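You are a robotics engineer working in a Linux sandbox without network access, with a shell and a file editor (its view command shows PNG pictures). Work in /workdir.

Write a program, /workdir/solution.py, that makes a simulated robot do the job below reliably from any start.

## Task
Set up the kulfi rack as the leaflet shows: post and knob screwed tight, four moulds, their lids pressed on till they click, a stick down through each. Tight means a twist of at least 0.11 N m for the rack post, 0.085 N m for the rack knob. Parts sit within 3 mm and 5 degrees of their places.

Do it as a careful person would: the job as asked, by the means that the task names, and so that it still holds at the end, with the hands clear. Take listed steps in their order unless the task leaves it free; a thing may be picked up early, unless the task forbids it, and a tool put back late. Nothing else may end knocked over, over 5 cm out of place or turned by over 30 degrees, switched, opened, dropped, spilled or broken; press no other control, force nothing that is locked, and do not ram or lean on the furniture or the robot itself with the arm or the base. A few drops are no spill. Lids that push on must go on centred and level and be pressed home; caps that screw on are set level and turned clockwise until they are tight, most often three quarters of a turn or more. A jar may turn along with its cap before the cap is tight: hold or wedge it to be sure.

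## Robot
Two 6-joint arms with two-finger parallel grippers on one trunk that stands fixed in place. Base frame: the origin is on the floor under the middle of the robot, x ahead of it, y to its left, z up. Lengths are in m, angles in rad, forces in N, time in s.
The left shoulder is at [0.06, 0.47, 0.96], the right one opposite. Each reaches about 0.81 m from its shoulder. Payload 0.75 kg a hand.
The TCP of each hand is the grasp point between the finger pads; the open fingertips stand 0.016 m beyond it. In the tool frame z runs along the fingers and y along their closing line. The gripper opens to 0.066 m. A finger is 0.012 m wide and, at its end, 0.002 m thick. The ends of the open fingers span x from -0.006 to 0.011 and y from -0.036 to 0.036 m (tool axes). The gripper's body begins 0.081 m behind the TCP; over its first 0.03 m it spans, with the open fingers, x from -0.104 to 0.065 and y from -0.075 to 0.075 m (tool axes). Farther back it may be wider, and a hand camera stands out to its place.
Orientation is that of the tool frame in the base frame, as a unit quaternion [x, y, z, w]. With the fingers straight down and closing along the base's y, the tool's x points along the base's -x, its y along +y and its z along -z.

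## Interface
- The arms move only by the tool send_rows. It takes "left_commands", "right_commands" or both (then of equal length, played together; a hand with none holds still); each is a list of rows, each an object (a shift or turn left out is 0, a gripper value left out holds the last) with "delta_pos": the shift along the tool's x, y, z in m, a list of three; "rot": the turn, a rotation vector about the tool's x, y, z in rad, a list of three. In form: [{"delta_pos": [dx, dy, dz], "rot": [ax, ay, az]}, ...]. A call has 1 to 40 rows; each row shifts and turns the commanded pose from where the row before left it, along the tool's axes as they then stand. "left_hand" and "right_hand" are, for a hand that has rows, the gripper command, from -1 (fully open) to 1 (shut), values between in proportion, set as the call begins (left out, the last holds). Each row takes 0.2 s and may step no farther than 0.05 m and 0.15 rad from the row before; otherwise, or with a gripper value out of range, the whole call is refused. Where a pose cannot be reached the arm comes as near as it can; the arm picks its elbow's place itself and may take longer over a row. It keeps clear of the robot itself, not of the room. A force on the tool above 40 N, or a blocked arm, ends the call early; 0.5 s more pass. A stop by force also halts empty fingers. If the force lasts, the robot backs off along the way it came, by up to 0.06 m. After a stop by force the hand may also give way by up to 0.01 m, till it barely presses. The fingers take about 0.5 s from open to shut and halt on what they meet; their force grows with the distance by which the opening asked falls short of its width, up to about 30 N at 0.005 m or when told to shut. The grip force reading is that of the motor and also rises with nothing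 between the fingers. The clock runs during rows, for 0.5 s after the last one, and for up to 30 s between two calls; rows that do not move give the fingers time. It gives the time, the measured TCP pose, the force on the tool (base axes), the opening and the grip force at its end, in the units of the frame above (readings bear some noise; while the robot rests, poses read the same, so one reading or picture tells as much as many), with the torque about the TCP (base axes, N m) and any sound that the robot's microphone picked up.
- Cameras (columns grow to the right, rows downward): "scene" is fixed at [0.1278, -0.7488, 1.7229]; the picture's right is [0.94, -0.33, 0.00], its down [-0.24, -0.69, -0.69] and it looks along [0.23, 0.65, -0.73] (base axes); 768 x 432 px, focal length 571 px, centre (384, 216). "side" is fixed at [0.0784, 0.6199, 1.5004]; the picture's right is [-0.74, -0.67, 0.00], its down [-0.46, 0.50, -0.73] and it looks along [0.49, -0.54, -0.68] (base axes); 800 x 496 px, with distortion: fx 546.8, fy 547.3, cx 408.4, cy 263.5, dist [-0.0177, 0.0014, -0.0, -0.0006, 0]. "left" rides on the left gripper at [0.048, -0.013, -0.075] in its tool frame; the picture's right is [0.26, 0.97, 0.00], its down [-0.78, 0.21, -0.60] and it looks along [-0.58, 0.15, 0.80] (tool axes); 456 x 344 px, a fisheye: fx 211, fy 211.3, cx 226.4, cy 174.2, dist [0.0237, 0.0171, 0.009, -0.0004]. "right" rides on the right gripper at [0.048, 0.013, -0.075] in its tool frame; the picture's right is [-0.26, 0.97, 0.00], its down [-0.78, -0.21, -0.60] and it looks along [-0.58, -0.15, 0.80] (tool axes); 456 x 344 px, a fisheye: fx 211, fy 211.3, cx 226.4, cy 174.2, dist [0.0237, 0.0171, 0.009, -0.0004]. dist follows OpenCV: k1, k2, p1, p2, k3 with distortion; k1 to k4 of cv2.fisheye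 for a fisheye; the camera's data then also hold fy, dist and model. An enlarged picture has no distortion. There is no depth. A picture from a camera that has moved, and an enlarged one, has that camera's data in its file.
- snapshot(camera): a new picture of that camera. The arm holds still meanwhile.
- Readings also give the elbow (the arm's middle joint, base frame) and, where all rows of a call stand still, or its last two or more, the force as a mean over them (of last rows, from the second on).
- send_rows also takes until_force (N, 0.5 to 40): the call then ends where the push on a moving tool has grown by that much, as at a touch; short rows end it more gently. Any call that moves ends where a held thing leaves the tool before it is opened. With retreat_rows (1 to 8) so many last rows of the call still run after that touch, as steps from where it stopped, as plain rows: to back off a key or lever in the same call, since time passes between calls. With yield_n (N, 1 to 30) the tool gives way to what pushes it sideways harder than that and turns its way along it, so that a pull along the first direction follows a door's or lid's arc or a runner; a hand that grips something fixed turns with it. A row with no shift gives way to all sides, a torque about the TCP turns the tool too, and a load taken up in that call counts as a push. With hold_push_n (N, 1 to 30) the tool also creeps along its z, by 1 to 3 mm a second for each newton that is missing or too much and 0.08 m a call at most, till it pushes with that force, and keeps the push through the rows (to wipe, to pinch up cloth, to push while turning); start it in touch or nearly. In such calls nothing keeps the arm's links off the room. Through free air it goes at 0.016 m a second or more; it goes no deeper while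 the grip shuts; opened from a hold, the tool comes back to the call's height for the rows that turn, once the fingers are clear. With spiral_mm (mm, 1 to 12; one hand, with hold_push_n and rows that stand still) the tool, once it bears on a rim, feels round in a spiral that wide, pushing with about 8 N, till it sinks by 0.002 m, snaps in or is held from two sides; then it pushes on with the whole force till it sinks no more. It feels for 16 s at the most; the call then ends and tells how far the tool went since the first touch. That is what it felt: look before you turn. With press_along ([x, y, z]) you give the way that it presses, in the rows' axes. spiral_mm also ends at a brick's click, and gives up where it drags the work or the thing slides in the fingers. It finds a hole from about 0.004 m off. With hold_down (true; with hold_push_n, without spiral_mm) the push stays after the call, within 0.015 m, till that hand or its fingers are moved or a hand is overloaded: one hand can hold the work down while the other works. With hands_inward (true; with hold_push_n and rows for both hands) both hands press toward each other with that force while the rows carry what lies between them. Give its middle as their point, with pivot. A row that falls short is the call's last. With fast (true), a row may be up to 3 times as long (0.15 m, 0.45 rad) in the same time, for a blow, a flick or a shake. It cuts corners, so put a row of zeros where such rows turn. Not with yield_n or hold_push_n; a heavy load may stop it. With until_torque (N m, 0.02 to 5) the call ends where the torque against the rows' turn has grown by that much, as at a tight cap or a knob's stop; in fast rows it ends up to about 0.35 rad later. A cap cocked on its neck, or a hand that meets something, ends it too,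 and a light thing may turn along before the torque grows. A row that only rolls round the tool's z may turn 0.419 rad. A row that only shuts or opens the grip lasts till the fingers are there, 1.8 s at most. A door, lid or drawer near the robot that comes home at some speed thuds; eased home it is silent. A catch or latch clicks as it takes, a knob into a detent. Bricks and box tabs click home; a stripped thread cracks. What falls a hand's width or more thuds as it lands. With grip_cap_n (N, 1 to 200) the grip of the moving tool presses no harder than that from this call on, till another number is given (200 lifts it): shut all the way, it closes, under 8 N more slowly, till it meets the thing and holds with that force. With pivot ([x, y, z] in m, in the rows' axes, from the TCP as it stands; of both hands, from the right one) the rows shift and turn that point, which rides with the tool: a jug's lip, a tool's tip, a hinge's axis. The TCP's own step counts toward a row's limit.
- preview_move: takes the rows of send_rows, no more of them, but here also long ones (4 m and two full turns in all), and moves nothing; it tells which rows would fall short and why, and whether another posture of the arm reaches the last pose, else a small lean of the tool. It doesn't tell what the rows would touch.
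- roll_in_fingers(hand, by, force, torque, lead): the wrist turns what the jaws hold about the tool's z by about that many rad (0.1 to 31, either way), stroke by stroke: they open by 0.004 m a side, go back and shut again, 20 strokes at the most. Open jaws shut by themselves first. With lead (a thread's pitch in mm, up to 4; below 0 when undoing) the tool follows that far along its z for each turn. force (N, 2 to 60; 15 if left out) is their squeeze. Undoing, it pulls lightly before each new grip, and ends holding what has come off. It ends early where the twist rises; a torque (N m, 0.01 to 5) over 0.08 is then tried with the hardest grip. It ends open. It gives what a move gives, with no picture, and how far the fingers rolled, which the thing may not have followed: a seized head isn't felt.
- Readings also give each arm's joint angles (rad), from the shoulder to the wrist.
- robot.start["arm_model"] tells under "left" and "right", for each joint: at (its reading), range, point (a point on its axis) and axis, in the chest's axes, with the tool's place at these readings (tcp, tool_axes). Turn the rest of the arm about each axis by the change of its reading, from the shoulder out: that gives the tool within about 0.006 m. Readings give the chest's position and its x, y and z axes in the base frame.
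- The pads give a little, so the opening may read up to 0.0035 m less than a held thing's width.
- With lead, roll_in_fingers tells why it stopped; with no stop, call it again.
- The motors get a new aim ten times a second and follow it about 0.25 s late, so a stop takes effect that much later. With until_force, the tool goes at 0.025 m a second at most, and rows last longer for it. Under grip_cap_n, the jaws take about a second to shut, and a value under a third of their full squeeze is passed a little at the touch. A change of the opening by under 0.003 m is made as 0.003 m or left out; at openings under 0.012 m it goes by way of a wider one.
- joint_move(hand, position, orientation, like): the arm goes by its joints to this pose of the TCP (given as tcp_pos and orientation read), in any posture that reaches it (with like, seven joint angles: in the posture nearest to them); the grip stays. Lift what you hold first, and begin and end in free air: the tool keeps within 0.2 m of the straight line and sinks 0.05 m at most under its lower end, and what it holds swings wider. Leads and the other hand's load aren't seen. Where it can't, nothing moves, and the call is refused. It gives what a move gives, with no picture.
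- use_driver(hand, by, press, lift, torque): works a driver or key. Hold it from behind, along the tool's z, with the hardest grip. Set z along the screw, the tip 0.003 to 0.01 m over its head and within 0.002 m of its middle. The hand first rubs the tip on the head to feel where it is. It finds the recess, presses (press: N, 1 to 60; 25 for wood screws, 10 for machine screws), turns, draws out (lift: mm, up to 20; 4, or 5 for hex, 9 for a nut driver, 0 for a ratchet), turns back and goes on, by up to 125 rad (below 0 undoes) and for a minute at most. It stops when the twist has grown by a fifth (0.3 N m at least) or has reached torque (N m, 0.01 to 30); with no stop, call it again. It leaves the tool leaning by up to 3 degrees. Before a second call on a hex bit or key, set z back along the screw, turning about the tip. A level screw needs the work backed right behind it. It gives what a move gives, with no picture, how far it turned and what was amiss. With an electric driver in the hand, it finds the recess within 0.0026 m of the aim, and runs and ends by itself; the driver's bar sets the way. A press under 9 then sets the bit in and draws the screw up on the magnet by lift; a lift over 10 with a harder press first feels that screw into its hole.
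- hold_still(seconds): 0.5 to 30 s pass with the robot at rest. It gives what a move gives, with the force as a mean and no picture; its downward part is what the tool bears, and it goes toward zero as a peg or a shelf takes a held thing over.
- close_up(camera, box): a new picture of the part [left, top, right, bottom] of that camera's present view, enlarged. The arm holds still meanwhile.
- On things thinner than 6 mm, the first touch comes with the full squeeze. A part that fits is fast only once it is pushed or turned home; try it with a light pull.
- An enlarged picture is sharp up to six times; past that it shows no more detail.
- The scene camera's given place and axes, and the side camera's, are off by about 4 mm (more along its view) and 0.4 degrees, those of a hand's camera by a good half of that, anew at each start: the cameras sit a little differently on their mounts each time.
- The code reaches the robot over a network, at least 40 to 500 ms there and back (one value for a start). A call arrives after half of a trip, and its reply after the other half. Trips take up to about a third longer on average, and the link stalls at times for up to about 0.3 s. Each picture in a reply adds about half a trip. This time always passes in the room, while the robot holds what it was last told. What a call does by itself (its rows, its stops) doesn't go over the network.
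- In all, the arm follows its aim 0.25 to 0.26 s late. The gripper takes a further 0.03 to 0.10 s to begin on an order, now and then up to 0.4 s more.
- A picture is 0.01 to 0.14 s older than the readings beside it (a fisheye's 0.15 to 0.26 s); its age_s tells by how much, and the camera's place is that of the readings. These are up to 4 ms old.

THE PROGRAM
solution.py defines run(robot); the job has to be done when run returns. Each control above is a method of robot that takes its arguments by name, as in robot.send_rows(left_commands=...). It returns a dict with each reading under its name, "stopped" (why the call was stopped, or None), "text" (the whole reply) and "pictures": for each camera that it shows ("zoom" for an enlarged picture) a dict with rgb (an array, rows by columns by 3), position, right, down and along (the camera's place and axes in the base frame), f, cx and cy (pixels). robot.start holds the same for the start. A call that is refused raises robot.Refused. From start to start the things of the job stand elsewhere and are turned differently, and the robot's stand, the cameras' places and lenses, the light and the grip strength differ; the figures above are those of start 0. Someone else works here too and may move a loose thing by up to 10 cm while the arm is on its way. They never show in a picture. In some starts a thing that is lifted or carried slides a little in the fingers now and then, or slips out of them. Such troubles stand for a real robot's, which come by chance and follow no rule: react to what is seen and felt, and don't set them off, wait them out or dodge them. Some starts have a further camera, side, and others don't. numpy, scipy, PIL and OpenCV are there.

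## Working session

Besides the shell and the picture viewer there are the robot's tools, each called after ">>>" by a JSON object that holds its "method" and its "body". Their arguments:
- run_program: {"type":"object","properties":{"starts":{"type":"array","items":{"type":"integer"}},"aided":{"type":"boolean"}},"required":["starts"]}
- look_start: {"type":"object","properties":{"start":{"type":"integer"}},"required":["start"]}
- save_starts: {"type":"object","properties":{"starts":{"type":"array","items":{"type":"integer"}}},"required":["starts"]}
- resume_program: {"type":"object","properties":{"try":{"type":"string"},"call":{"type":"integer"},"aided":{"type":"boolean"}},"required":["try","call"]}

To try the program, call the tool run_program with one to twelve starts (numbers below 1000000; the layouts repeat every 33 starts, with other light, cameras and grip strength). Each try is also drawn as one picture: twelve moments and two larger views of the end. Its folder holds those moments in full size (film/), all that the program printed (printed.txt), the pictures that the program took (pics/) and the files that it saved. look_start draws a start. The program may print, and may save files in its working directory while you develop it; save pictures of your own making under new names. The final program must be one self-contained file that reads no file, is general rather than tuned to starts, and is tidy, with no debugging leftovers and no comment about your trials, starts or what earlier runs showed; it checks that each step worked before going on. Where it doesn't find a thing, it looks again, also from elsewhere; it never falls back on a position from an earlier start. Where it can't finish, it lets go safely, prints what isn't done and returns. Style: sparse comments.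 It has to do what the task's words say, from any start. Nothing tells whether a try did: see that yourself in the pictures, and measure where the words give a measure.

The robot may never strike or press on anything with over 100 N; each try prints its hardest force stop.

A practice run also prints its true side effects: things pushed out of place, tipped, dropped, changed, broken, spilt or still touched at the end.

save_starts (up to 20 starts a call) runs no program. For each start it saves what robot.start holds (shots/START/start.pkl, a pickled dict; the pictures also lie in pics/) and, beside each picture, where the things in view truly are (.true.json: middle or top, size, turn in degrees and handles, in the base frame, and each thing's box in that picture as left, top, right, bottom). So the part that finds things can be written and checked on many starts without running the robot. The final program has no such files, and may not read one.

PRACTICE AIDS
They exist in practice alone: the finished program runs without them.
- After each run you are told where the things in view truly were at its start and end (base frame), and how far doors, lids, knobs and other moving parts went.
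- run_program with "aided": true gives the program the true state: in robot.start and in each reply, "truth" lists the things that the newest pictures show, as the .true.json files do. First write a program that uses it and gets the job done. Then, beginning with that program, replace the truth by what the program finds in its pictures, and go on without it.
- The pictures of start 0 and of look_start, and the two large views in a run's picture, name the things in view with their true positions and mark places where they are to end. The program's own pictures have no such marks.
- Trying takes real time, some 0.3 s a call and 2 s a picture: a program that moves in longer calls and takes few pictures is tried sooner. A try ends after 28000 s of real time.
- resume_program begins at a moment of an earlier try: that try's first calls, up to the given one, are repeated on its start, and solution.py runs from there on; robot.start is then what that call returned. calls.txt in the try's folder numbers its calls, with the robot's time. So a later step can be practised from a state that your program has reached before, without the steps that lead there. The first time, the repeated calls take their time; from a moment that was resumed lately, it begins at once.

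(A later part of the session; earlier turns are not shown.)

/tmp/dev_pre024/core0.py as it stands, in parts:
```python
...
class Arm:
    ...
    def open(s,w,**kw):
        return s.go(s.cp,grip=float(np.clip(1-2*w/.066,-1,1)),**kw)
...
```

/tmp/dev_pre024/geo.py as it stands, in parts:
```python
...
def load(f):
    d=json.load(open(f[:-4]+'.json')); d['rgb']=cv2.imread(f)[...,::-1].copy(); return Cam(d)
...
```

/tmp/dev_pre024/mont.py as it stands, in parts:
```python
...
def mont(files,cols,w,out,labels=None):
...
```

```bash
cd /workdir; cat dev/lg.sh dev/ctx.sh; for n in 42 62 144 53 1 4 7 8 13 14 16 17; do echo "== $n: $(grep -E 'HOOK|TROUBLE|## clear|MOVED|^## (the|mould|lid|stick)' runs/025_start$n/log.txt | sed -E 's/ t [0-9]+ cpu [0-9]+//; s/## clear ([a-z]+).*/clear-\1/; s/## HOOK /H:/; s/TROUBLE (the )?/!/; s/MOVED ([a-z]+).*/MOVED-\1/; s/^## //; s/mould ([1-4])/M\1/; s/lid ([1-4])/L\1/; s/stick ([1-4])/S\1/' | uniq -c | sed -E 's/^ +1 //; s/^ +([0-9]+) /\1x/' | tr '\n' ';')"; done
```

```text
# lg.sh RUN [grep -v pattern]
cat /workdir/runs/$1*/log.txt | awk '!/^ \. / || /heard|stopp/' | grep -Ev "${2:-^pic|go miss|^mount}" | cut -c1-${3:-200}
# ctx.sh RUN PATTERN before after [nth] [width]
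f=$(ls /workdir/runs/$1*/log.txt | head -1); n=$(grep -nE "$2" $f | sed -n "${5:-1}p" | cut -d: -f1); sed -n "$((n-$3)),$((n+$4))p" $f | sed -E 's/ z\[-?0.0 -?0.0 1.0\]//g; s/ Tz [-0-9.]+//' | cut -c1-${6:-150}
== 42: clear-lid;MOVED-lid;!a lid has moved;clear-lid;MOVED-lid;!a lid has moved;clear-lid;H:drop lid;!lid has left the fingers;2xclear-lid;the post;the knob;H:slide knob;!knob has left the fingers;M1;H:drop mould;!mould has left the fingers;!fingers missed the mould;H:slide mould;!mould has left the fingers;H:drop mould;!mould has left the fingers;M2;M3;M4;L1;H:slide lid;!lid has left the fingers;L2;H:slide lid;2x!lid has left the fingers;8x!fingers missed the lid;
== 62: clear-lid;!lid is not where it was;clear-lid;!lid is not where it was;clear-lid;the post;the knob;H:drop knob;!knob has left the fingers;!knob has turned in the fingers;clear-knob;M1;H:drop mould;!mould has left the fingers;M2;H:slide mould;!mould has left the fingers;H:slide mould;!mould has left the fingers;M3;M4;!mould has left the fingers;H:slide mould;!mould has left the fingers;H:slide mould;!mould has left the fingers;L1;L2;L3;L4;S1;H:drop stick;!stick has left the fingers;!stick is not where it was;S2;H:slide stick;!stick has left the fingers;S3;H:slide stick;S4;!no way to take a stick;!stick is not where it was;!no way to take a stick;3x!fingers missed the stick;!left arm was stopped;!stick has left the fingers;!stick is not where it was;!fingers missed the stick;
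== 144: the post;H:drop post;!post has left the fingers;9x!a post is not to be found;
== 53: the post;H:slide post;!post has left the fingers;9x!no way to take a post;
== 1: clear-lid;the post;H:drop post;!post has left the fingers;!post has turned in the fingers;the knob;H:slide knob;!knob has left the fingers;M1;H:drop mould;!mould has left the fingers;M2;H:slide mould;!mould has left the fingers;M3;!mould has left the fingers;M4;L1;!lid is not where it was;L2;L3;L4;S1;H:drop stick;!stick has left the fingers;!stick did not go in;S2;H:drop stick;!stick has left the fingers;S3;!fingers missed the stick;2x!stick did not go in;S4;4x!no way to take a stick;2x!stick is not where it was;!no way to take a stick;!stick is not where it was;!no way to take a stick;!fingers missed the stick;
== 4: clear-lid;H:slide lid;!lid has left the fingers;clear-lid;the post;the knob;H:drop knob;!knob has left the fingers;M1;H:drop mould;!mould has left the fingers;M2;M3;M4;L1;L2;L3;L4;!lid has turned in the fingers;S1;H:drop stick;!stick has left the fingers;!stick did not go in;S2;H:slide stick;!stick has left the fingers;S3;S4;!stick is not where it was;2x!fingers missed the stick;!stick is not where it was;!stick has turned in the fingers;clear-stick;3x!no way to take a stick;!fingers missed the stick;
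== 7: clear-lid;H:slide lid;!lid has left the fingers;2xclear-lid;the post;the knob;H:drop knob;!knob has left the fingers;M1;H:drop mould;!mould has left the fingers;M2;M3;M4;H:slide mould;!mould has left the fingers;L1;!lid did not go in;L2;H:slide lid;!lid has left the fingers;L3;L4;clear-stick;H:drop stick;!stick has left the fingers;S1;S2;H:slide stick;!stick has left the fingers;H:slide stick;!stick has left the fingers;H:slide stick;!stick has left the fingers;S3;S4;!fingers missed the stick;H:slide stick;!stick has left the fingers;!stick has turned in the fingers;7x!no way to put a part aside;!stick has turned in the fingers;2x!right arm was stopped;
== 8: clear-lid;the post;H:drop post;!post has left the fingers;9x!a post is not to be found;
== 13: clear-lid;H:drop lid;!lid has left the fingers;clear-lid;H:slide lid;!lid has left the fingers;clear-lid;the post;H:slide post;!post has left the fingers;!no way to take a post;!post is not where it was;clear-post;!post has turned in the fingers;clear-post;!post has turned in the fingers;the knob;H:drop knob;!knob has left the fingers;M1;H:drop mould;!mould has left the fingers;M2;H:drop mould;!mould has left the fingers;H:slide mould;!mould has left the fingers;M3;!fingers missed the mould;!mould is not where it was;M4;L1;L2;H:slide lid;!lid has left the fingers;H:slide lid;!lid has left the fingers;H:slide lid;!lid has left the fingers;L3;L4;S1;H:drop stick;!stick has left the fingers;S2;H:drop stick;!stick has left the fingers;S3;2x!fingers missed the stick;S4;!stick is not where it was;!no way to take a stick;!stick is not where it was;!no way to take a stick;!stick is not where it was;5x!fingers missed the stick;
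== 14: clear-knob;H:slide knob;!knob has left the fingers;clear-knob;the post;H:drop post;!post has left the fingers;9x!no way to take a post;
== 16: the post;H:drop post;!post has left the fingers;!right arm was stopped;!left arm was stopped;the knob;H:slide knob;!knob has left the fingers;M1;M2;M3;H:drop mould;!mould has left the fingers;H:slide mould;!mould has left the fingers;M4;!mould is not where it was;L1;H:drop lid;!lid has left the fingers;L2;L3;L4;clear-lid;S1;H:drop stick;!stick did not go in;S2;S3;H:slide stick;S4;
== 17: clear-lid;!lid is not where it was;clear-lid;the post;the knob;H:drop knob;!knob has left the fingers;M1;H:drop mould;!mould has left the fingers;M2;H:slide mould;!mould has left the fingers;M3;H:slide mould;!mould has left the fingers;!fingers missed the mould;M4;2x!mould is not where it was;L1;L2;H:slide lid;!lid has left the fingers;L3;!lid is not where it was;L4;S1;H:drop stick;!stick has left the fingers;2x!stick did not go in;S2;H:slide stick;!stick has left the fingers;S3;S4;3x!no way to take a stick;!fingers missed the stick;6x!no way to take a stick;
```

```bash
cd /workdir; sh dev/ctx.sh 025_start53 HOOK 12 40 | cut -c1-170
```

```text
plan Post left 0.242 ((0.7 l) (0.4 r))
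 . 32 r send 16 open 0.042 [251.7 174.1 883.5] lag [-1 -3 -13] F [-7 -16 2] op 42.2 0
  go miss [0 -2 -1 -2 1 2] q [1.21 1.02 0.84 0.38 0.65 -0.58]
pic 11 r  [-5.1 -3.2 1.7] [0.3 0.8 0.3] 471 0.73 (post <[251.9 171.7 743.0] z[-0.001 -0.0 1.0]> 93 0.67)
 . 35 r send 10 [251.6 171.3 854.1] lag [-3 -1 -9] F [-2 -5 4] op 42.2 0
pic 12 r  [-0.1 0.1 0.7] [0.1 0 0.1] 457 0.7 (post <[252.0 171.3 743.1] z[-0.001 -0.0 1.0]> 114 0.67)
 . 37 r send 5 [255.1 171.9 840.3] lag [1 -1 -7] F [1 0 4] op 42.2 0
 . 38 r send 3 [253.6 171.1 834.7] lag [2 -2 -7] F [2 6 3] op 42.2 0
 . 39 r send 2 [252.1 170.4 833] lag [2 -2 -8] F [0 -2 2] op 42.2 0
at grasp [0.21 -0.87 -0.97 -1.36 3.91 -1.42]
 . 41 r send 4 open 0.000 [251.9 170.1 832.2] lag [2 -2 -9] F [-5 -13 4] op 20.9 34
 . 43 r send 11 [251.3 169.1 885.8] lag [0 -6 -46] F [-1 -3 -8] op 20.9 33
## HOOK slide post
 . 46 r send 4 open 0.000 [250.6 170.9 893.6] lag [-1 -4 -38] F [3 9 -3] op 0 26
TROUBLE the post has left the fingers
 . 47 r sync True [250.3 171 893.4] lag [0 -3 -28] F [6 18 -2] op 0 26
 . 49 r send 4 open 0.020 [250.9 170.6 893.3] lag [0 -4 -28] F [0 0 -3] op 20 0
watch left 2.22 True
pic 13 l  [-0.3 0.5 -0.5] [0 0 0] 570 0.67
  refine post <[252.1 172.2 742.0]> (0)
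  found post 0.433 <[578.2 234.8 748.5] z[0.001 0.998 0.07]>
  refine post <[576.4 233.7 756.3] z[0.08 0.993 -0.083]> (0.51 0.43 0.46 0.42 0.52 0.39)
  found post 0.31 <[404.4 -321.8 748.5] z[0.257 -0.964 0.07]>
  found post 0.291 <[571.2 300.3 748.5] z[0.129 -0.989 0.07]>
  found post 0.188 <[433.9 -150.9 845.1] z[-0.998 0.003 0.068]>
  found post 0.178 <[374.4 -157.8 844.9] z[0.989 0.127 0.072]>
  found post 0.103 <[335.5 -101.6 844.8] z[0.988 -0.133 0.072]>
  refine post <[373.6 -91.3 839.0] z[0.24 0.101 0.966]> (0.22)
TROUBLE no way to take a post
watch left 3.33 True
pic 14 l  [-0.1 0.2 -0.2] [0 0 0] 569 0.66
  refine post <[252.1 172.2 742.0]> (0)
  found post 0.44 <[578.2 234.8 748.5] z[0.001 0.998 0.07]>
  refine post <[576.4 234.0 756.4] z[0.074 0.994 -0.077]> (0.51 0.44 0.47 0.4 0.52 0.41)
  found post 0.312 <[404.4 -321.8 748.5] z[0.257 -0.964 0.07]>
  found post 0.304 <[571.2 277.3 748.5] z[0.132 0.989 0.07]>
  found post 0.172 <[332.4 -160.6 844.9] z[0.989 0.127 0.072]>
  found post 0.158 <[374.4 -157.8 844.9] z[0.989 0.127 0.072]>
  found post 0.103 <[422.9 -162.4 845.0] z[-0.127 0.989 0.069]>
  refine post <[373.7 -90.1 838.2] z[0.185 0.061 0.981]> (0.15)
TROUBLE no way to take a post
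watch left 3.33 True
pic 15 l  [0 0.1 -0.1] [0 0 0] 563 0.66
  refine post <[252.1 172.2 742.0]> (0)
  found post 0.441 <[578.2 234.8 748.5] z[0.001 0.998 0.07]>
  refine post <[576.2 234.3 756.1] z[0.088 0.993 -0.085]> (0.49 0.4 0.46 0.42 0.5 0.4)
  found post 0.323 <[435.2 -426.2 748.5] z[-0.257 0.964 0.07]>
  found post 0.305 <[571.2 277.3 748.5] z[0.132 0.989 0.07]>
  found post 0.151 <[332.4 -160.6 844.9] z[0.989 0.127 0.072]>
  found post 0.138 <[374.4 -157.8 844.9] z[0.989 0.127 0.072]>
  found post 0.0996 <[335.6 -98.6 844.8] z[0.988 -0.133 0.072]>
  refine post <[373.2 -92.2 839.6] z[0.24 0.118 0.964]> (0.21)
TROUBLE no way to take a post
```

```bash
cd /workdir; sh dev/ctx.sh 025_start14 'HOOK drop post' 2 30 | cut -c1-170; echo; sh dev/ctx.sh 025_start8 'HOOK drop post' 2 42 | cut -c1-170
```

```text
 . 99 r send 4 open 0.000 [254.5 177.8 834.9] lag [-2 0 -4] F [-4 -8 4] op 20.7 33
 . 102 r send 11 [256.2 176.9 888.2] lag [-1 -4 -43] F [0 -2 -7] op 20.7 33
## HOOK drop post
 . 103 r send 3 [258 182.7 888.4] lag [1 -2 -12] F [-8 -24 -2] op 20.7 34
 . 106 r send 4 open 0.000 [257.9 183.1 888.2] lag [1 -2 -12] F [0 -1 2] op 0 25
TROUBLE the post has left the fingers
 . 107 r sync True [257.8 182.8 888] lag [-1 -3 -25] F [2 5 -2] op 0 26
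 . 108 r send 4 open 0.020 [258 182 884.8] lag [0 -3 -29] F [7 19 0] op 19.9 0
 . 110 r send 4 [257.5 180.7 895.4] lag [-2 -4 -41] F [-1 -2 -7] op 19.9 0
watch left 4.22 False
 . 115 r send 25 [300.3 -418.5 1039] lag [3 2 -5] F [9 4 3] op 19.9 0
  go miss [0 -1 1 -3 3 -3] q [0.21 -0.3 1.92 -0.01 1.34 0.04]
 . 119 l send 16 open 0.066 [263.2 177 892] lag [-4 5 -4] F [-5 9 0] op 65.9 0
  go miss [2 -1 0 3 -3 -4] q [-0.96 0.34 1.78 0 1.02 0.79]
pic 21 l  [-1.4 -1.9 -0.8] [0.3 0 -0.2] 805 0.64
  refine post <[254.5 179.5 742.0]> (0.21)
  found post 0.543 <[250.5 155.8 748.5] z[-0.605 -0.793 0.07]>
  refine post <[249.8 155.0 766.6] z[-0.655 -0.721 -0.227]> (0.47 0.47 0.47 0.34 0.51 0.33)
  found post 0.402 <[214.9 109.0 748.5] z[0.605 0.793 0.07]>
  refine post <[214.9 109.9 746.0] z[0.572 0.817 0.068]> (0.36 0.31 0.32 0.24 0.34 0.27)
  found post 0.384 <[208.0 103.0 748.5] z[-0.704 -0.707 0.07]>
  found post 0.0237 <[248.4 -26.6 844.3] z[0.988 -0.136 0.073]>
  found post 0.019 <[295.9 -34.0 844.4] z[0.997 -0.006 0.072]>
  found post 0.0135 <[276.3 -126.4 844.8] z[0.136 0.989 0.065]>
  refine post <[358.9 -99.4 839.2] z[0.013 0.009 1.0]> (0.07)
TROUBLE no way to take a post
watch left 0 True
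pic 22 l  [-0.4 -0.2 0.1] [0 0 0] 817 0.64
  refine post <[254.9 179.3 742.0]> (0.18)
  found post 0.56 <[255.8 154.1 748.5] z[-0.704 -0.707 0.07]>
  refine post <[253.0 159.9 767.3] z[-0.645 -0.743 -0.179]> (0.46 0.42 0.38 0.32 0.52 0.41)
  found post 0.401 <[123.2 49.6 748.5] z[0.863 0.501 0.07]>
  refine post <[125.1 52.9 735.6] z[0.774 0.541 0.33]> (0.42 0.38 0.48 0.39 0.45 0.44)

 . 112 l send 4 open 0.000 [303 187.5 832] lag [0 0 -1] F [0 -1 6] op 20.7 33
 . 115 l send 12 [301.6 190.2 887.8] lag [-3 6 -17] F [1 0 -10] op 20.7 33
## HOOK drop post
 . 116 l send 3 [297 191.5 886.7] lag [-2 2 -13] F [3 -12 -6] op 20.7 33
 . 120 l send 4 open 0.000 [297.7 191.5 887.9] lag [-1 2 -12] F [3 -7 -4] op 0 26
TROUBLE the post has left the fingers
 . 121 l sync True [297.7 191.6 887.9] lag [-1 3 -9] F [2 0 -4] op 0 25
 . 123 l send 4 open 0.020 [297.6 191.4 888.2] lag [-2 3 -9] F [2 0 -3] op 20 0
watch left 3.11 False
 . 127 l send 15 open 0.066 [295.2 184.7 894.4] lag [-3 2 -4] F [-7 8 -1] op 66.1 0
  go miss [0 0 -2 3 9 -1] q [-0.88 0.38 1.73 0 1.04 -0.52]
pic 20 l  [-1.1 0.4 0.4] [0 0 0] 538 0.73
  refine post <[303.8 186.3 742.0]> (0.17)
  found post 0.7 <[313.3 186.5 748.5] z[0.998 0.002 0.07]>
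  refine post <[313.3 190.4 746.3] z[0.997 -0.07 -0.034]> (0.31 0.23 0.26 0.25 0.29 0.25)
  found post 0.426 <[470.9 228.9 748.5] z[-0.863 -0.501 0.07]>
  refine post <[379.9 180.9 749.5] z[0.888 0.452 0.082]> (0.26 0.37 0.34 0.29 0.27 0.21)
  found post 0.397 <[379.2 186.7 748.5] z[-0.998 -0.002 0.07]>
  found post 0 <[229.0 -167.4 844.8] z[0.997 -0.013 0.072]>
  found post 0 <[229.6 -125.4 844.6] z[0.997 -0.013 0.072]>
  found post 0 <[230.1 -83.4 844.5] z[0.997 -0.013 0.072]>
  refine post <[358.8 -93.8 838.3] z[-0.002 0.004 1.0]> (-0.05)
watch left 0 True
pic 21 l  [-0.1 0 0] [0 0 0] 547 0.74
  refine post <[303.8 186.3 742.0]> (0.17)
  found post 0.7 <[313.3 186.5 748.5] z[0.998 0.002 0.07]>
  refine post <[313.3 190.4 746.3] z[0.997 -0.07 -0.034]> (0.31 0.23 0.26 0.25 0.29 0.25)
  found post 0.416 <[470.9 228.9 748.5] z[-0.863 -0.501 0.07]>
  refine post <[468.1 230.1 747.5] z[-0.906 -0.321 0.276]> (0.24 0.29 0.32 0.28 0.26 0.3)
  found post 0.405 <[379.2 186.7 748.5] z[-0.998 -0.002 0.07]>
  refine post <[383.4 186.6 752.9] z[-0.993 0.056 0.104]> (0.32 0.26 0.28 0.27 0.3 0.19)
  found post 0 <[229.0 -167.4 844.8] z[0.997 -0.013 0.072]>
  found post 0 <[229.6 -125.4 844.6] z[0.997 -0.013 0.072]>
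  found post 0 <[230.1 -83.4 844.5] z[0.997 -0.013 0.072]>
  refine post <[358.8 -93.8 838.3] z[-0.002 0.004 1.0]> (-0.05)
watch left 6.67 True
pic 22 l  [0.1 0.1 0] [0 0 0] 546 0.74
  refine post <[303.8 186.3 742.0]> (0.17)
  found post 0.697 <[313.3 186.5 748.5] z[0.998 0.002 0.07]>
  refine post <[313.3 190.4 746.3] z[0.997 -0.07 -0.034]> (0.31 0.23 0.26 0.25 0.29 0.25)
  found post 0.409 <[470.9 228.9 748.5] z[-0.863 -0.501 0.07]>
  refine post <[378.8 181.0 749.3] z[0.883 0.462 0.078]> (0.24 0.37 0.25 0.31 0.3 0.25)
  found post 0.409 <[379.2 186.7 748.5] z[-0.998 -0.002 0.07]>
  refine post <[383.4 186.6 752.9] z[-0.993 0.056 0.104]> (0.32 0.26 0.28 0.27 0.3 0.19)
  found post 0 <[229.0 -167.4 844.8] z[0.997 -0.013 0.072]>
```

```bash
cd /workdir; cat > /tmp/m.py <<'E'
# m.py out cols width run:idx ...
import sys,pickle,glob,cv2,numpy as np
sys.path.insert(0,'/workdir/dev'); from mont import mont
cols,w=int(sys.argv[1]),int(sys.argv[2]); ims=[];lab=[];C={}
for a in sys.argv[3:]:
    run,idx=a.split(':'); D=C.setdefault(run,None) or pickle.load(open(glob.glob(f'/workdir/runs/{run}/rec.pkl')[0],'rb')); C[run]=D
    for i in idx.split(','):
        o=i.endswith('o'); i=int(i.rstrip('o')); r=D['rec'][i]; im=cv2.imdecode(r['pic']['rgb'],1); k=w/im.shape[1]; im=cv2.resize(im,None,fx=k,fy=k,interpolation=cv2.INTER_CUBIC)
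        if o:
            for u,q in zip((r['uv']+.5)*k-.5,r['w']): cv2.circle(im,(int(u[0]*16),int(u[1]*16)),10,(255,0,0) if q>.5 else (0,0,255),-1,cv2.LINE_AA,4)
        ims.append(im); lab.append(f'{run[9:]}:{i}')
mont(ims,cols,w,'/tmp/a.png',lab)
E
cp /tmp/m.py dev/m.py; python3 dev/m.py 3 520 025_start53:13 025_start14:21 025_start8:20,23,25 025_start144:12
```

```text
(no output)
```

View /tmp/a.png

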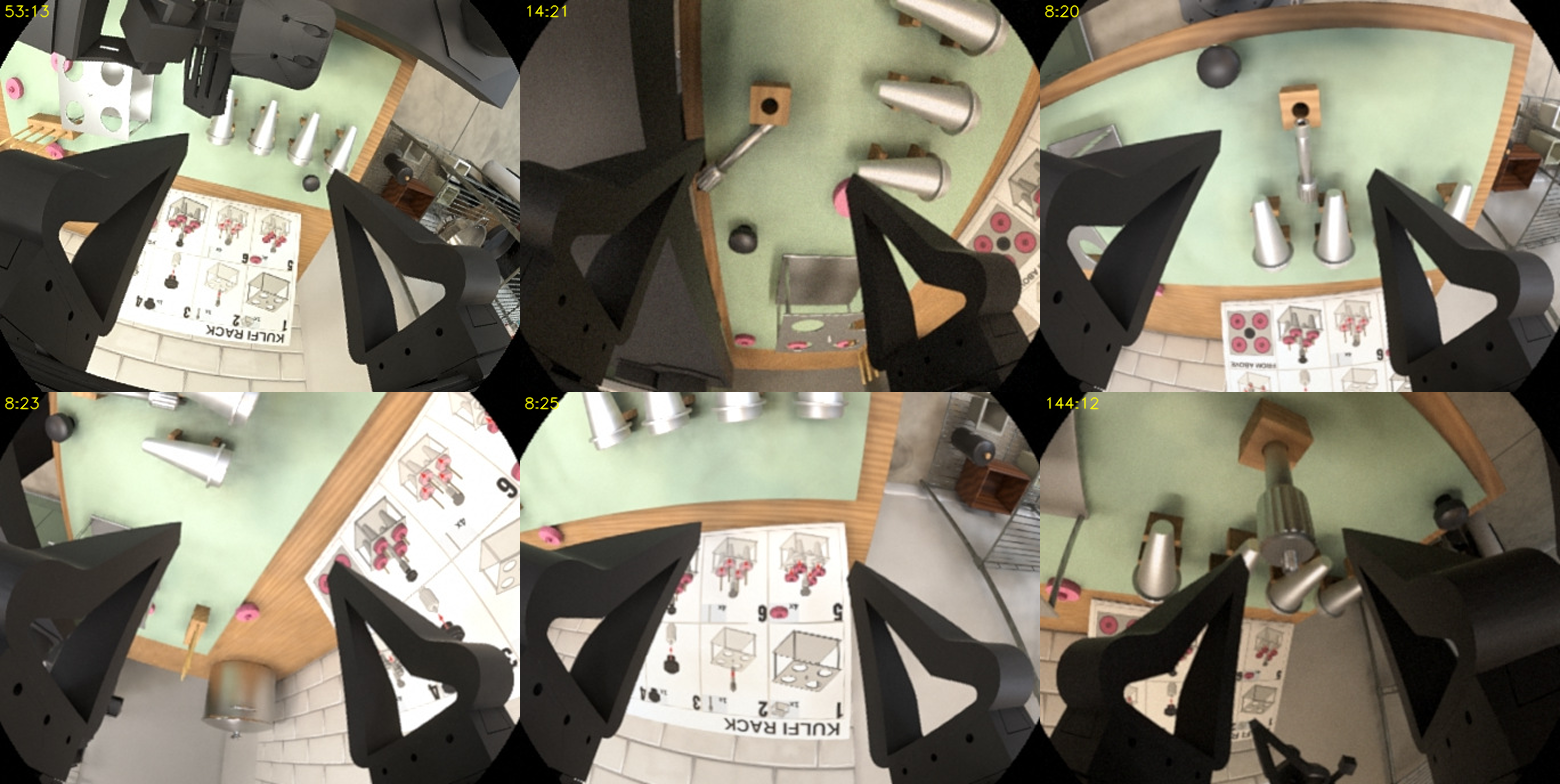

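```bash
cd /workdir; cat dev/slides.py; for a in "62 4" "1 3"; do set -- $a; echo "=== $1"; f=runs/025_start$1/log.txt; n=$(grep -n "## mould $2" $f | cut -d: -f1); tail -n +$n $f | awk '/TROUBLE/{print; exit} {print}' | tail -9 | cut -c1-150; done; echo; sh dev/ctx.sh 025_start4 'lid has turned' 12 3; sh dev/ctx.sh 025_start7 'lid did not go in' 22 1
```

```text
import sys,re
run=sys.argv[1]; sys.argv=sys.argv[:1]
exec(open('/workdir/dev/dbg.py').read())
for d in sorted(glob.glob(f'/workdir/runs/{run}*')):
    R=pickle.load(open(d+'/rec.pkl','rb'))['rec']; last={}; out=[]
    for i,r in enumerate(R):
        if 'bodies' not in r: continue
        E=Pose(*r['eye']); H=Pose(*r['hand']); held=None
        for k,(n,p,M) in enumerate(r['bodies']):
            g=dict(post=.087,knob=.02,mould=.0135,lid=.018,stick=.123).get(n)
            w=dict(post=.022,knob=.036,mould=.0438,lid=.0146,stick=.005).get(n)
            if g and np.linalg.norm(Pose(p,M)@(Z*g)-H.p)<.022 and r['op']<w+.03:
                c=E.inv@Pose(p,M); held=(n,c@(Z*g),c.z,r['op']<w+.002,r['t'],p[2])
        a=last.get(r['arm']); last[r['arm']]=held
        if a and held and a[0]==held[0] and held[3] and a[3]:
            s=np.linalg.norm(held[1]-a[1])*1000; t=np.degrees(np.arccos(min(1,held[2]@a[2])))
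            if s>3 or t>5: out.append(f'{i}:{held[0]} {s:.0f}mm {t:.0f}deg')
    print(d[-9:],*out,sep=' | ')
=== 62
pic 108 l  [-0.2 -0.3 0.6] [0 0 0.1] 457 0.65 (mould <[467.6 79.8 774.1] z[1.0 -0.004 0.001]> 154 0.65)
 . 746 l send 6 [485.7 86.3 783.8] lag [-4 5 -8] F [-14 9 4] Tz -0.25 op 59.4 0
 . 748 l send 3 [486 83 779.7] lag [-3 5 -8] F [-11 7 5] Tz -0.21 op 59.4 0
at grasp [0.34 -0.32 -0.48 -1.02 -4.83 2.15]
 . 750 l send 4 open 0.000 [487.5 82 780.1] lag [-2 4 -8] F [-2 3 5] Tz -0.18 op 42.6 27
 . 753 l send 12 [487 81.2 836.6] lag [-6 5 -35] F [2 -2 -7] Tz 0.2 op 42.6 27
pic 109 l  [-0.3 0.7 -0.7] [-0.1 -0.1 0] 561 0.63 (mould <[468.2 79.9 830.3] z[1.0 -0.011 -0.003]> 146 0.6)
 . 756 l send 28 [488.5 80.8 845.6] lag [157 118 -120] F [-5 2 -1] Tz 0.08 op 0 21 stopped in row 1 (left hand): the held thing left the tool; the com
TROUBLE the mould has left the fingers
=== 1
pic 89 l  [-0.2 0.1 0] [0 0 0] 390 0.71 (mould <[519.3 104.6 774.4] z[1.0 0.001 0.0]> 157 0.63)
 . 635 l send 5 [536.6 111.7 784.4] lag [-4 5 -9] F [-15 8 4] Tz -0.28 op 60.5 0
 . 637 l send 3 [536.8 109.2 782.2] lag [-4 5 -8] F [-18 10 4] Tz -0.19 op 60.5 0
at grasp [0.86 0.69 1.05 3.84 -2.93 -0.78]
 . 638 l send 4 open 0.000 [538.3 108.4 782.6] lag [-2 4 -7] F [-17 10 4] Tz 0.1 op 42.3 32
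 . 641 l send 12 [537.1 108.6 837.5] lag [-7 5 -37] F [-3 2 -8] Tz 0.15 op 42.3 32
pic 90 l  [-0.2 0.5 -0.1] [0.1 0 -0.1] 407 0.71 (mould <[519.0 104.4 830.4] z[1.0 -0.008 -0.028]> 143 0.65)
 . 644 l send 25 [513.4 103.6 937.3] lag [115 138 -43] F [1 1 0] Tz -0.11 op 0 24 stopped in row 5 (left hand): the held thing left the tool; the comm
TROUBLE the mould has left the fingers

pic 169 l zoom [0 0.1 0] [0 0 0] 315 0.51 (lid <[314.3 -125.2 856.5] z[-0.013 -0.0 1.0]> 144 0.69)
over [1.82 1.1 3.29] [-0.013 0 1]
 . 813 r send 2 [308.2 -127.6 888.6] lag [0 0 -23] F [3 6 -4] op 13.6 32
over [0.61 -1.03 1.88] [-0.01 0.006 1]
 . 816 r send 11 [312.1 -126.1 884.4] lag [4 1 -5] F [1 -1 10] op 13.4 33
pic 170 r  [0.2 -0.3 -0.1] [0 0 0] 417 0.67 (lid <[315.2 -125.4 851.5] z[0.048 0.004 0.999]> 90 0.65)
pic 171 l zoom [0 -0.1 -0.1] [0 0 0] 297 0.5 (lid <[314.7 -125.5 851.1] z[0.14 0.002 0.99]> 143 0.66)
enter [2.18 0.85 -2.04] [0.14 0.002 0.99]
 . 822 r send 21 [309.9 -125.5 882.3] lag [3 4 -5] F [2 -2 8] op 13 34
pic 172 r  [-0.4 0 -0.4] [0 -0.2 0] 389 0.62 (lid <[316.5 -123.7 850.3] z[-0.006 -0.02 1.0]> 57 0.5)
  refine lid <[312.2 -125.4 849.4] z[0.208 0.047 0.977]> (0.76)
pic 173 r  [-0.1 0 -0.1] [0 -0.1 0] 409 0.68 (lid <[312.1 -125.4 849.5] z[0.207 0.048 0.977]> 88 0.77)
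TROUBLE the lid has turned in the fingers
 . 825 r send 9 [310.6 -126 916] lag [-1 -2 -29] F [0 0 -8] op 13 33
plan Lid right 0 ((0.4 r))
 . 829 l send 20 [301.8 418.9 1042] lag [1 -1 -7] F [6 -1 0] op 65.9 0
 . 694 r send 3 [427.6 -91.3 891.1] lag [-2 -4 -13] F [-12 -8 0] op 13.3 33
pic 118 r  [0.6 0.1 -0.9] [0 0.1 0] 268 0.66 (lid <[421.2 -86.4 858.7] z[0.005 -0.005 1.0]> 78 0.69)
pic 119 l zoom [0 -0.1 -0.1] [0 0 0] 444 0.51 (lid <[420.5 -85.6 858.5] z[0.003 -0.004 1.0]> 147 0.7)
over [-1.36 -0.09 6.83] [0.003 -0.004 1]
 . 696 r send 2 [429.8 -90.4 889.6] lag [0 -2 -12] F [2 1 3] op 13.3 34
pic 120 r  [0.1 0.1 -0.5] [0 0.1 0] 262 0.66 (lid <[423.1 -85.5 858.1] z[-0.006 -0.012 1.0]> 79 0.68)
pic 121 l zoom [0 -0.2 -0.1] [0 0 0] 427 0.52 (lid <[422.7 -84.7 857.7] z[-0.01 -0.011 1.0]> 142 0.71)
over [0.83 0.78 6.04] [-0.01 -0.011 1]
 . 697 r send 2 [426.2 -92.7 883.5] lag [0 -3 -15] F [5 3 2] op 13.3 34
pic 122 r  [0.6 0.4 -0.1] [0 0.1 0] 282 0.7 (lid <[419.6 -87.9 852.6] z[0.008 0.001 1.0]> 79 0.77)
pic 123 l zoom [0.1 0.4 -0.1] [0 0 0] 451 0.55 (lid <[418.9 -86.7 851.9] z[0.004 0.002 1.0]> 136 0.74)
over [-3.04 -1.23 0.3] [0.004 0.002 1]
 . 699 r send 3 [427 -92.3 883.5] lag [-2 -4 -19] F [-6 -4 0] op 13.3 32
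over [-0.4 -1.03 -0.63] [0.002 0.002 1]
 . 701 r send 9 [428.5 -91.9 882.3] lag [2 -4 -9] F [10 3 9] op 13.3 33
pic 124 r  [-0.5 -0.8 -0.4] [0.1 0.1 0] 276 0.68 (lid <[421.7 -87.6 851.7] z[-0.008 -0.026 1.0]> 80 0.73)
pic 125 l zoom [-0.4 0 -0.1] [0 0 0] 421 0.6 (lid <[420.9 -85.5 850.6] z[-0.022 -0.026 0.999]> 145 0.74)
enter [-0.958 -0.042 -1.001] [-0.022 -0.026 0.999]
 . 706 r send 19 [427.3 -92 882.1] lag [-1 -5 -28] F [16 8 -2] op 13.3 33
pic 126 r  [0.2 0.1 -0.1] [0.1 0.1 0] 291 0.67 (lid <[421.9 -87.0 851.4] z[-0.024 -0.02 0.999]> 84 0.76)
pic 127 l zoom [0.1 -0.2 0] [0 0 0] 411 0.6 (lid <[421.0 -85.6 850.8] z[-0.03 -0.021 0.999]> 140 0.74)
enter [-0.914 -0.058 -0.862] [-0.03 -0.021 0.999]
TROUBLE the lid did not go in
 . 709 r send 9 [425.7 -92.6 920.4] lag [0 -4 -35] F [1 1 -5] op 13.3 32
```

```bash
cd /workdir; sh dev/ctx.sh 025_start42 'HOOK slide lid' 0 52 2 | grep -v '^  found\|go miss'; grep -n MOVED -B1 -A7 runs/025_start42/log.txt | cut -c1-150
```

```text
## HOOK slide lid
 . 901 r send 4 open 0.000 [460.5 -367.8 833.3] lag [-7 -1 -16] F [2 0 -6] op 0 23
TROUBLE the lid has left the fingers
 . 902 r sync True [461 -367.4 833.5] lag [-4 0 -9] F [4 0 0] op 0 23
 . 904 r send 4 open 0.020 [460.9 -367.5 833.6] lag [-4 0 -9] F [-3 0 -1] op 19.9 0
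watch right 2 False
 . 907 r send 16 open 0.066 [461.2 -365.5 890.7] lag [-5 -2 -19] F [1 0 -7] op 66 0
pic 160 r  [0.6 0.1 -0.5] [-0.1 0.1 0.1] 484 0.71
  refine lid <[460.6 -366.8 741.8]> (0.74)
plan Lid right 3.33e-16 ((0.1 r) (0.4 r) (0.1 r))
 . 913 r send 16 open 0.035 [460.5 -364.8 826.3] lag [0 0 -1] F [1 1 4] op 34.9 0
pic 161 r  [-0.4 0 0.5] [0.1 0 0.1] 235 0.83 (lid <[459.0 -366.1 742.0] z[-0.001 -0.0 1.0]> 101 0.71)
  refine lid <[459.0 -366.1 742.0]> (0.73)
 . 916 r send 10 [458.7 -364.4 795.8] lag [0 0 -1] F [2 1 5] op 34.9 0
pic 162 r  [-0.1 0 0.3] [0 0 0] 225 0.83 (lid <[458.9 -366.1 742.0]> 113 0.75)
 . 918 r send 6 [457.7 -365.1 780] lag [-1 0 -1] F [1 1 5] op 34.9 0
 . 919 r send 3 [457.4 -364.8 775.2] lag [-1 1 0] F [2 1 5] op 34.9 0
at grasp [-0.56 0.4 0.49 3.23 -1.79 -1.37]
 . 921 r send 4 open 0.000 [457.3 -364.9 774.9] lag [-1 1 -1] F [-3 -1 5] op 13 33
 . 924 r send 12 [455.9 -365.3 831.3] lag [-8 -2 -19] F [-1 -1 -8] op 13 33
pic 163 r  [0 0.7 0.1] [0 0 0.1] 227 0.87 (lid <[456.9 -365.8 798.2] z[0.002 -0.007 1.0]> 98 0.79)
 . 929 l send 22 [299.8 418.7 1040] lag [2 -1 -5] F [8 -3 3] op 65.5 0
 . 933 r send 24 [465.4 -135.8 1048] lag [31 -61 126] F [-5 -5 -4] op 0 26 heard: thud, thud stopped in row 15 (right hand): the held thing left the t
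TROUBLE the lid has left the fingers
 . 934 r sync True [465.6 -135.8 1049] lag [1 1 -15] F [3 2 0] op 0 26
 . 936 r send 4 open 0.020 [465 -135.7 1049] lag [0 1 -15] F [-5 -5 -5] op 19.9 0
watch right 7.8 True
pic 164 r  [3 1.8 0.6] [-0.2 0.3 -0.2] 593 0.73
  refine lid <[452.3 -321.6 742.0]> (0.64)
plan Lid right 3.33e-16 ((0.1 r) (0.4 r) (0.1 r))
 . 944 r send 29 open 0.035 [451.9 -324.1 826.3] lag [-1 0 0] F [-1 0 3] op 34.9 0
pic 165 r  [-1.6 -0.5 1] [-0.1 0.2 -0.1] 458 0.68 (lid <[452.9 -314.2 744.0] z[-0.001 -0.002 1.0]> 96 0.63)
  refine lid <[452.9 -314.2 742.5] z[-0.0 -0.001 1.0]> (0.63)
 . 947 r send 10 [451.8 -316.1 795.1] lag [-5 -3 -4] F [-8 -3 5] op 34.9 0
pic 166 r  [-0.6 0.2 -0.1] [-0.1 0.1 -0.1] 460 0.58 (lid <[453.8 -313.9 742.5]> 124 0.35)
 . 949 r send 5 [453 -315.7 779.9] lag [-6 -1 -4] F [-8 -3 5] op 34.9 0
 . 950 r send 3 [453.5 -315.3 775.6] lag [-5 -1 -3] F [-8 -2 5] op 34.9 0
at grasp [0.06 -0.12 0.38 -3.7 0.32 -1.76]
 . 952 r send 4 open 0.000 [454.6 -315.8 775.1] lag [-4 -1 -3] F [-8 -1 4] op 0 26
TROUBLE the fingers missed the lid
 . 953 r send 4 open 0.020 [454.9 -316 775.1] lag [-4 -1 -3] F [-5 -1 3] op 19.9 0
 . 956 r send 11 [454.8 -316.8 822.5] lag [-8 -2 -18] F [1 0 -7] op 19.9 0
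plan Lid right 3.33e-16 ((0.2 r) (0.5 r) (0.2 r))
 . 959 r send 8 open 0.035 [453.9 -315 824.7] lag [-4 0 -4] F [-11 -2 1] op 34.9 0
pic 167 r  [-1.3 -1.2 0.5] [-0.2 0 -0.2] 535 0.66 (lid <[451.2 -315.4 744.3] z[0.0 -0.003 1.0]> 100 0.65)
  refine lid <[451.2 -315.4 742.6] z[0.0 -0.001 1.0]> (0.65)
46-  refine lid <[400.7 -231.7 742.0] z[0.0 0.0 1.0]> (0)
47:MOVED lid <[400.7 -231.7 742.0] z[0.0 0.0 1.0]>
48-  found lid 0.986 <[396.4 -190.5 742.0] z[-0.0 -0.0 1.0]>
49-  refine lid <[396.7 -191.6 741.8] z[-0.0 0.0 1.0]> (0.72)
50-TROUBLE a lid has moved
51-spot [434.5 -146.6 742] (0.722 0.495)
52-## clear lid <[396.7 -191.6 741.8] z[-0.0 0.0 1.0]> right <[404.2 -301.5 742.0] z[0.0 0.0 1.0]> 0.22
53- . 24 r send 6 open 0.035 [399.6 -193.9 821.4] lag [-2 -5 -5] F [-8 -8 1] Tz 0.02 op 34.9 0
54-  go miss [1 2 1 5 0 -3] q [0.69 0.69 1.5 0 0.95 0.69]
--
56-  refine lid <[396.9 -191.3 742.0] z[0.0 0.0 1.0]> (0)
57:MOVED lid <[396.9 -191.3 742.0] z[0.0 0.0 1.0]>
58-  found lid 1 <[390.5 -142.5 742.0] z[-0.0 -0.0 1.0]>
59-  refine lid <[390.0 -142.6 741.8] z[0.0 0.0 1.0]> (0.68)
60-TROUBLE a lid has moved
61-spot [434.5 -146.6 742] (0.722 0.495)
62-## clear lid <[390.0 -142.6 741.8] z[0.0 0.0 1.0]> right <[384.2 -301.5 742.0] z[0.0 0.0 1.0]> 0.318
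63- . 27 r send 6 open 0.035 [393.6 -143.8 821.4] lag [-2 -5 -6] F [-7 -10 1] Tz 0.08 op 34.9 0
64-  go miss [0 1 1 3 -5 -3] q [0.78 0.77 1.36 0 1.02 0.78]
```

```bash
cd /workdir; sh dev/ctx.sh 025_start13 '## stick 4' 0 75 | grep -v '^  found\|go miss\|^watch' | cut -c1-135; python3 - <<'E'
import pickle
for n,i in ((13,-1),):
    D=pickle.load(open(f'/workdir/runs/025_start{n}/rec.pkl','rb')); print(len(D['rec'])); print([t for t in D['rec'][-1]['truth'] if 'stick' in t['name']][:1] if D['rec'][-1]['truth'] else None)
E
```

```text
## stick 4 t 1485 cpu 142
plan Stick right 3.89 ((5.5 r))
 . 1494 r send 59 open 0.017 [452.3 -351.3 926] lag [-220 36 113] F [-9 -3 0] op 18.8 0
 . 1499 r send 59 open 0.017 [666.7 -378.1 802.4] lag [-2 2 -5] F [-1 -1 4] op 18.8 0
pic 268 r  [2.2 -0.8 0] [0.1 0 0.2] 230 0.58 (stick <[595.2 -285.6 741.1] z[0.717 -0.697 0.001]> 3 0.21)
TROUBLE the stick is not where it was
 . 1500 l send 3 [453.8 -17.2 921.1] lag [2 1 -37] F [7 -4 -7] op 66.1 0
 . 1506 r send 24 open 0.066 [544.7 -289.1 946.6] lag [-1 -1 -24] F [4 1 -4] op 65.8 0
pic 269 r  [-3.5 1.3 0.2] [0 -0.1 0] 282 0.84
  refine stick <[577.7 -303.9 742.0] z[-0.026 -0.064 0.998]> (0.19)
  refine stick <[577.5 -338.7 742.0] z[0.011 0.055 0.998]> (0.15)
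  refine stick <[577.2 -375.5 742.0] z[0.0 -0.013 1.0]> (0.16)
  refine stick <[576.3 -411.1 742.0] z[0.025 0.019 1.0]> (0.15)
  refine stick <[347.5 74.6 742.0] z[0.286 0.0 0.958]> (0 0 0 0 0 0 0 0 0 0 0 0 0 0 0 0 0 0 0)
  refine stick <[690.3 181.0 774.7] z[0.075 -0.974 -0.212]> (0.14 0.22 0.06 0.24 0.42 0.07)
  refine stick <[685.2 -58.6 770.6] z[0.083 -0.974 -0.212]> (0.25 -0.05 0.2 0.27 0.46 0.33)
  refine stick <[685.2 -122.0 733.0] z[-0.04 -0.999 -0.034]> (0.3 0.34 0.29 0.22 0.17 0.24)
  refine stick <[350.4 -159.8 759.9] z[-0.0 -0.009 1.0]> (-0.05)
 . 1510 r send 6 open 0.066 [512.8 -237.3 963.7] lag [1 -2 -25] F [5 2 -5] op 65.8 0
pic 270 r  [-2.1 -0.3 -0.5] [0 -0.2 0] 255 0.84
  refine stick <[577.7 -303.9 742.0] z[-0.026 -0.064 0.998]> (0.19)
  refine stick <[577.5 -338.7 742.0] z[0.011 0.055 0.998]> (0.15)
  refine stick <[577.2 -375.5 742.0] z[0.0 -0.013 1.0]> (0.16)
  refine stick <[576.3 -411.1 742.0] z[0.025 0.019 1.0]> (0.15)
  refine stick <[347.5 74.6 742.0] z[0.286 0.0 0.958]> (0 0 0 0 0 0 0 0 0 0 0 0 0 0 0 0 0 0 0)
  refine stick <[685.2 -122.0 733.0] z[-0.04 -0.999 -0.034]> (0.3 0.34 0.29 0.22 0.17 0.24)
  refine stick <[690.3 181.0 774.7] z[0.075 -0.974 -0.212]> (0.14 0.22 0.06 0.24 0.42 0.07)
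  refine stick <[681.6 -295.9 730.1] z[-0.084 0.976 0.199]> (0.22 0.23 0.23 0.27 0.24 0.23)
  refine stick <[350.4 -159.8 759.9] z[-0.0 -0.009 1.0]> (-0.05)
 . 1516 r send 11 open 0.066 [551.8 -428 964.3] lag [0 2 -20] F [14 2 1] op 65.8 0
pic 271 r  [-0.3 0.5 0.2] [0.1 -0.2 0.1] 246 0.83
  refine stick <[577.7 -303.9 742.0] z[-0.026 -0.064 0.998]> (0.19)
  refine stick <[577.5 -338.7 742.0] z[0.011 0.055 0.998]> (0.15)
  refine stick <[577.2 -375.5 742.0] z[0.0 -0.013 1.0]> (0.16)
  refine stick <[577.3 -411.0 742.0] z[0.007 -0.006 1.0]> (0.11)
  refine stick <[347.5 74.6 742.0] z[0.286 0.0 0.958]> (0 0 0 0 0 0 0 0 0 0 0 0 0 0 0 0 0 0 0)
  refine stick <[685.0 -128.3 732.7] z[-0.033 -0.999 -0.038]> (0.26 0.34 0.26 0.22 0.23 0.25)
  refine stick <[690.3 181.0 774.7] z[0.075 -0.974 -0.212]> (0.14 0.22 0.06 0.24 0.42 0.07)
  refine stick <[607.2 -428.2 743.7] z[0.003 1.0 0.002]> (0.63)
## spin 30
pic 272 r  [-0.6 -0.3 -0.2] [0 -0.1 0] 245 0.83
  refine stick <[577.4 -305.5 742.0] z[0.007 0.004 1.0]> (0.15)
  refine stick <[577.7 -341.1 742.0] z[-0.008 0.012 1.0]> (0.18)
  refine stick <[577.2 -375.0 742.0] z[0.025 -0.033 0.999]> (0.17)
  refine stick <[577.1 -411.1 742.0] z[-0.0 -0.008 1.0]> (0.13)
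  refine stick <[347.5 74.6 742.0] z[0.286 0.0 0.958]> (0 0 0 0 0 0 0 0 0 0 0 0 0 0 0 0 0 0 0)
  refine stick <[686.4 -130.6 771.5] z[0.06 -0.971 -0.23]> (0.27 0.27 0.24 0.25 0.21 0.35)
  refine stick <[689.4 61.4 771.6] z[0.074 -0.974 -0.215]> (0.12 0.18 0.2 0.16 0.19 0.37)
  refine stick <[687.7 -561.2 730.4] z[-0.301 -0.89 0.343]> (0.18 0.25 0.23 0.35 0.3 0.3)
302
[{'name': 'bamboo stick', 'centre': [0.642, -0.329, 0.744], 'size': [0.005, 0.005, 0.135], 'yaw': -136.0, 'tilt': 90, 'foot_top_z': [0.742, 0.747]}]
```

```bash
cd /workdir; for n in 62 1 17 7 4; do echo "== $n"; awk '/## stick 4/{f=1} f' runs/025_start$n/log.txt | grep -E '^pic.*stick|TROUBLE|at grasp|^plan|spin|clear' | head -16 | sed -E 's/^(pic [0-9]+ [lr]).*\(stick/\1 (stick/' | cut -c1-110; done; python3 dev/m.py 3 520 025_start13:268o,269,271 025_start42:165o,166o,164
```

```text
== 62
## spin 30
TROUBLE no way to take a stick
plan Stick left 1.6 ((1.7 l))
pic 259 l (stick <[397.6 404.0 725.9] z[0.977 -0.031 -0.21]> 116 0.56)
TROUBLE the stick is not where it was
## spin 30
TROUBLE no way to take a stick
plan Stick left 3.36 ((3.9 l))
pic 267 l (stick <[452.2 402.4 728.5] z[-0.998 0.056 0.043]> 98 0.42)
pic 268 l (stick <[452.2 402.8 728.9] z[-0.994 0.083 0.066]> 115 0.39)
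at grasp [1.04 0.07 0.28 -5.01 -4.81 2.47]
TROUBLE the fingers missed the stick
plan Stick left 1.26 ((1.5 l))
pic 269 l (stick <[451.6 400.5 731.6] z[-0.995 0.095 0.036]> 99 0.36)
pic 270 l (stick <[451.2 400.6 732.1] z[-0.993 0.114 0.042]> 116 0.35)
at grasp [-0.42 -1.05 -0.3 -1.6 -1.75 -1.07]
== 1
## spin 30
TROUBLE no way to take a stick
## spin 30
TROUBLE no way to take a stick
## spin 30
TROUBLE no way to take a stick
## spin 30
TROUBLE no way to take a stick
plan Stick left 0.0228 ((0.4 l) (0.1 r))
pic 284 l (stick <[356.6 78.0 742.0] z[-0.319 -0.021 0.947]> 63 0.05)
TROUBLE the stick is not where it was
plan Stick left 0.0228 ((0.5 l) (0.1 r))
pic 286 l (stick <[357.3 78.1 742.0] z[-0.236 0.045 0.971]> 62 0.07)
TROUBLE the stick is not where it was
## spin 30
TROUBLE no way to take a stick
== 17
## spin 30
TROUBLE no way to take a stick
## spin 30
TROUBLE no way to take a stick
## spin 30
TROUBLE no way to take a stick
plan Stick right 9.86 ((10.1 r))
pic 295 r (stick <[540.1 -160.9 753.3] z[-0.169 -0.984 -0.06]> 94 0.82)
pic 296 r (stick <[540.3 -161.2 752.8] z[-0.183 -0.981 -0.07]> 108 0.76)
at grasp [0.15 -0.45 1.49 -6.01 -0.08 -0.82]
TROUBLE the fingers missed the stick
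## spin 30
TROUBLE no way to take a stick
## spin 30
TROUBLE no way to take a stick
## spin 30
== 7
plan Stick right 2.83 ((3.3 r))
pic 267 r (stick <[613.0 -355.4 748.7] z[-0.071 0.997 0.043]> 59 0.84)
pic 268 r (stick <[613.0 -355.1 748.4] z[-0.058 0.998 0.023]> 77 0.84)
at grasp [-0.03 1.36 0.36 2.4 -0.09 1.03]
TROUBLE the fingers missed the stick
plan Stick right 3.33 ((4.2 r))
pic 269 r (stick <[613.8 -349.4 745.7] z[-0.048 0.996 0.072]> 87 0.78)
pic 270 r (stick <[614.0 -350.1 745.5] z[-0.039 0.999 0.027]> 122 0.79)
at grasp [1.8 0.7 1.6 1.8 -7.9 -0.9]
TROUBLE the stick has left the fingers
plan Stick right 3.33 ((3.8 r))
pic 272 r (stick <[612.5 -354.3 744.8] z[-0.032 0.999 0.02]> 107 0.78)
pic 273 r (stick <[612.5 -353.9 745.3] z[-0.034 0.999 0.027]> 120 0.78)
at grasp [0.96 0.63 1.29 4.62 -5.3 2.6]
pic 274 r (stick <[612.9 -355.4 800.8] z[-0.031 0.999 0.025]> 10 0.64)
pic 275 r (stick <[312.6 -150.6 898.1] z[-0.021 -0.007 1.0]> 13 0.41)
== 4
plan Stick right 2.78 ((3.8 r))
pic 247 r (stick <[539.2 -229.5 764.4] z[-0.994 -0.097 -0.05]> 124 0.67)
TROUBLE the stick is not where it was
plan Stick right 1.64 ((2.4 r))
pic 248 r (stick <[538.2 -238.2 764.4] z[-1.0 -0.022 -0.016]> 119 0.72)
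pic 249 r (stick <[537.9 -239.4 764.8] z[-1.0 -0.009 -0.018]> 124 0.76)
at grasp [-0.46 -0.15 0.82 -0.59 3.18 -1.99]
TROUBLE the fingers missed the stick
plan Stick right 1.5 ((2.3 r))
pic 250 r (stick <[535.6 -246.2 765.8] z[-0.999 0.031 0.023]> 94 0.68)
pic 251 r (stick <[536.4 -248.5 765.1] z[-0.998 0.056 0.007]> 100 0.77)
at grasp [0.128 -0.596 -0.059 -0.115 0.765 0.538]
TROUBLE the fingers missed the stick
plan Stick right 1.9 ((3.8 r))
pic 252 r (stick <[537.2 -237.3 772.6] z[-0.99 -0.01 -0.14]> 100 0.78)
pic 253 r (stick <[537.1 -236.4 774.5] z[-0.985 -0.0 -0.173]> 119 0.74)
```

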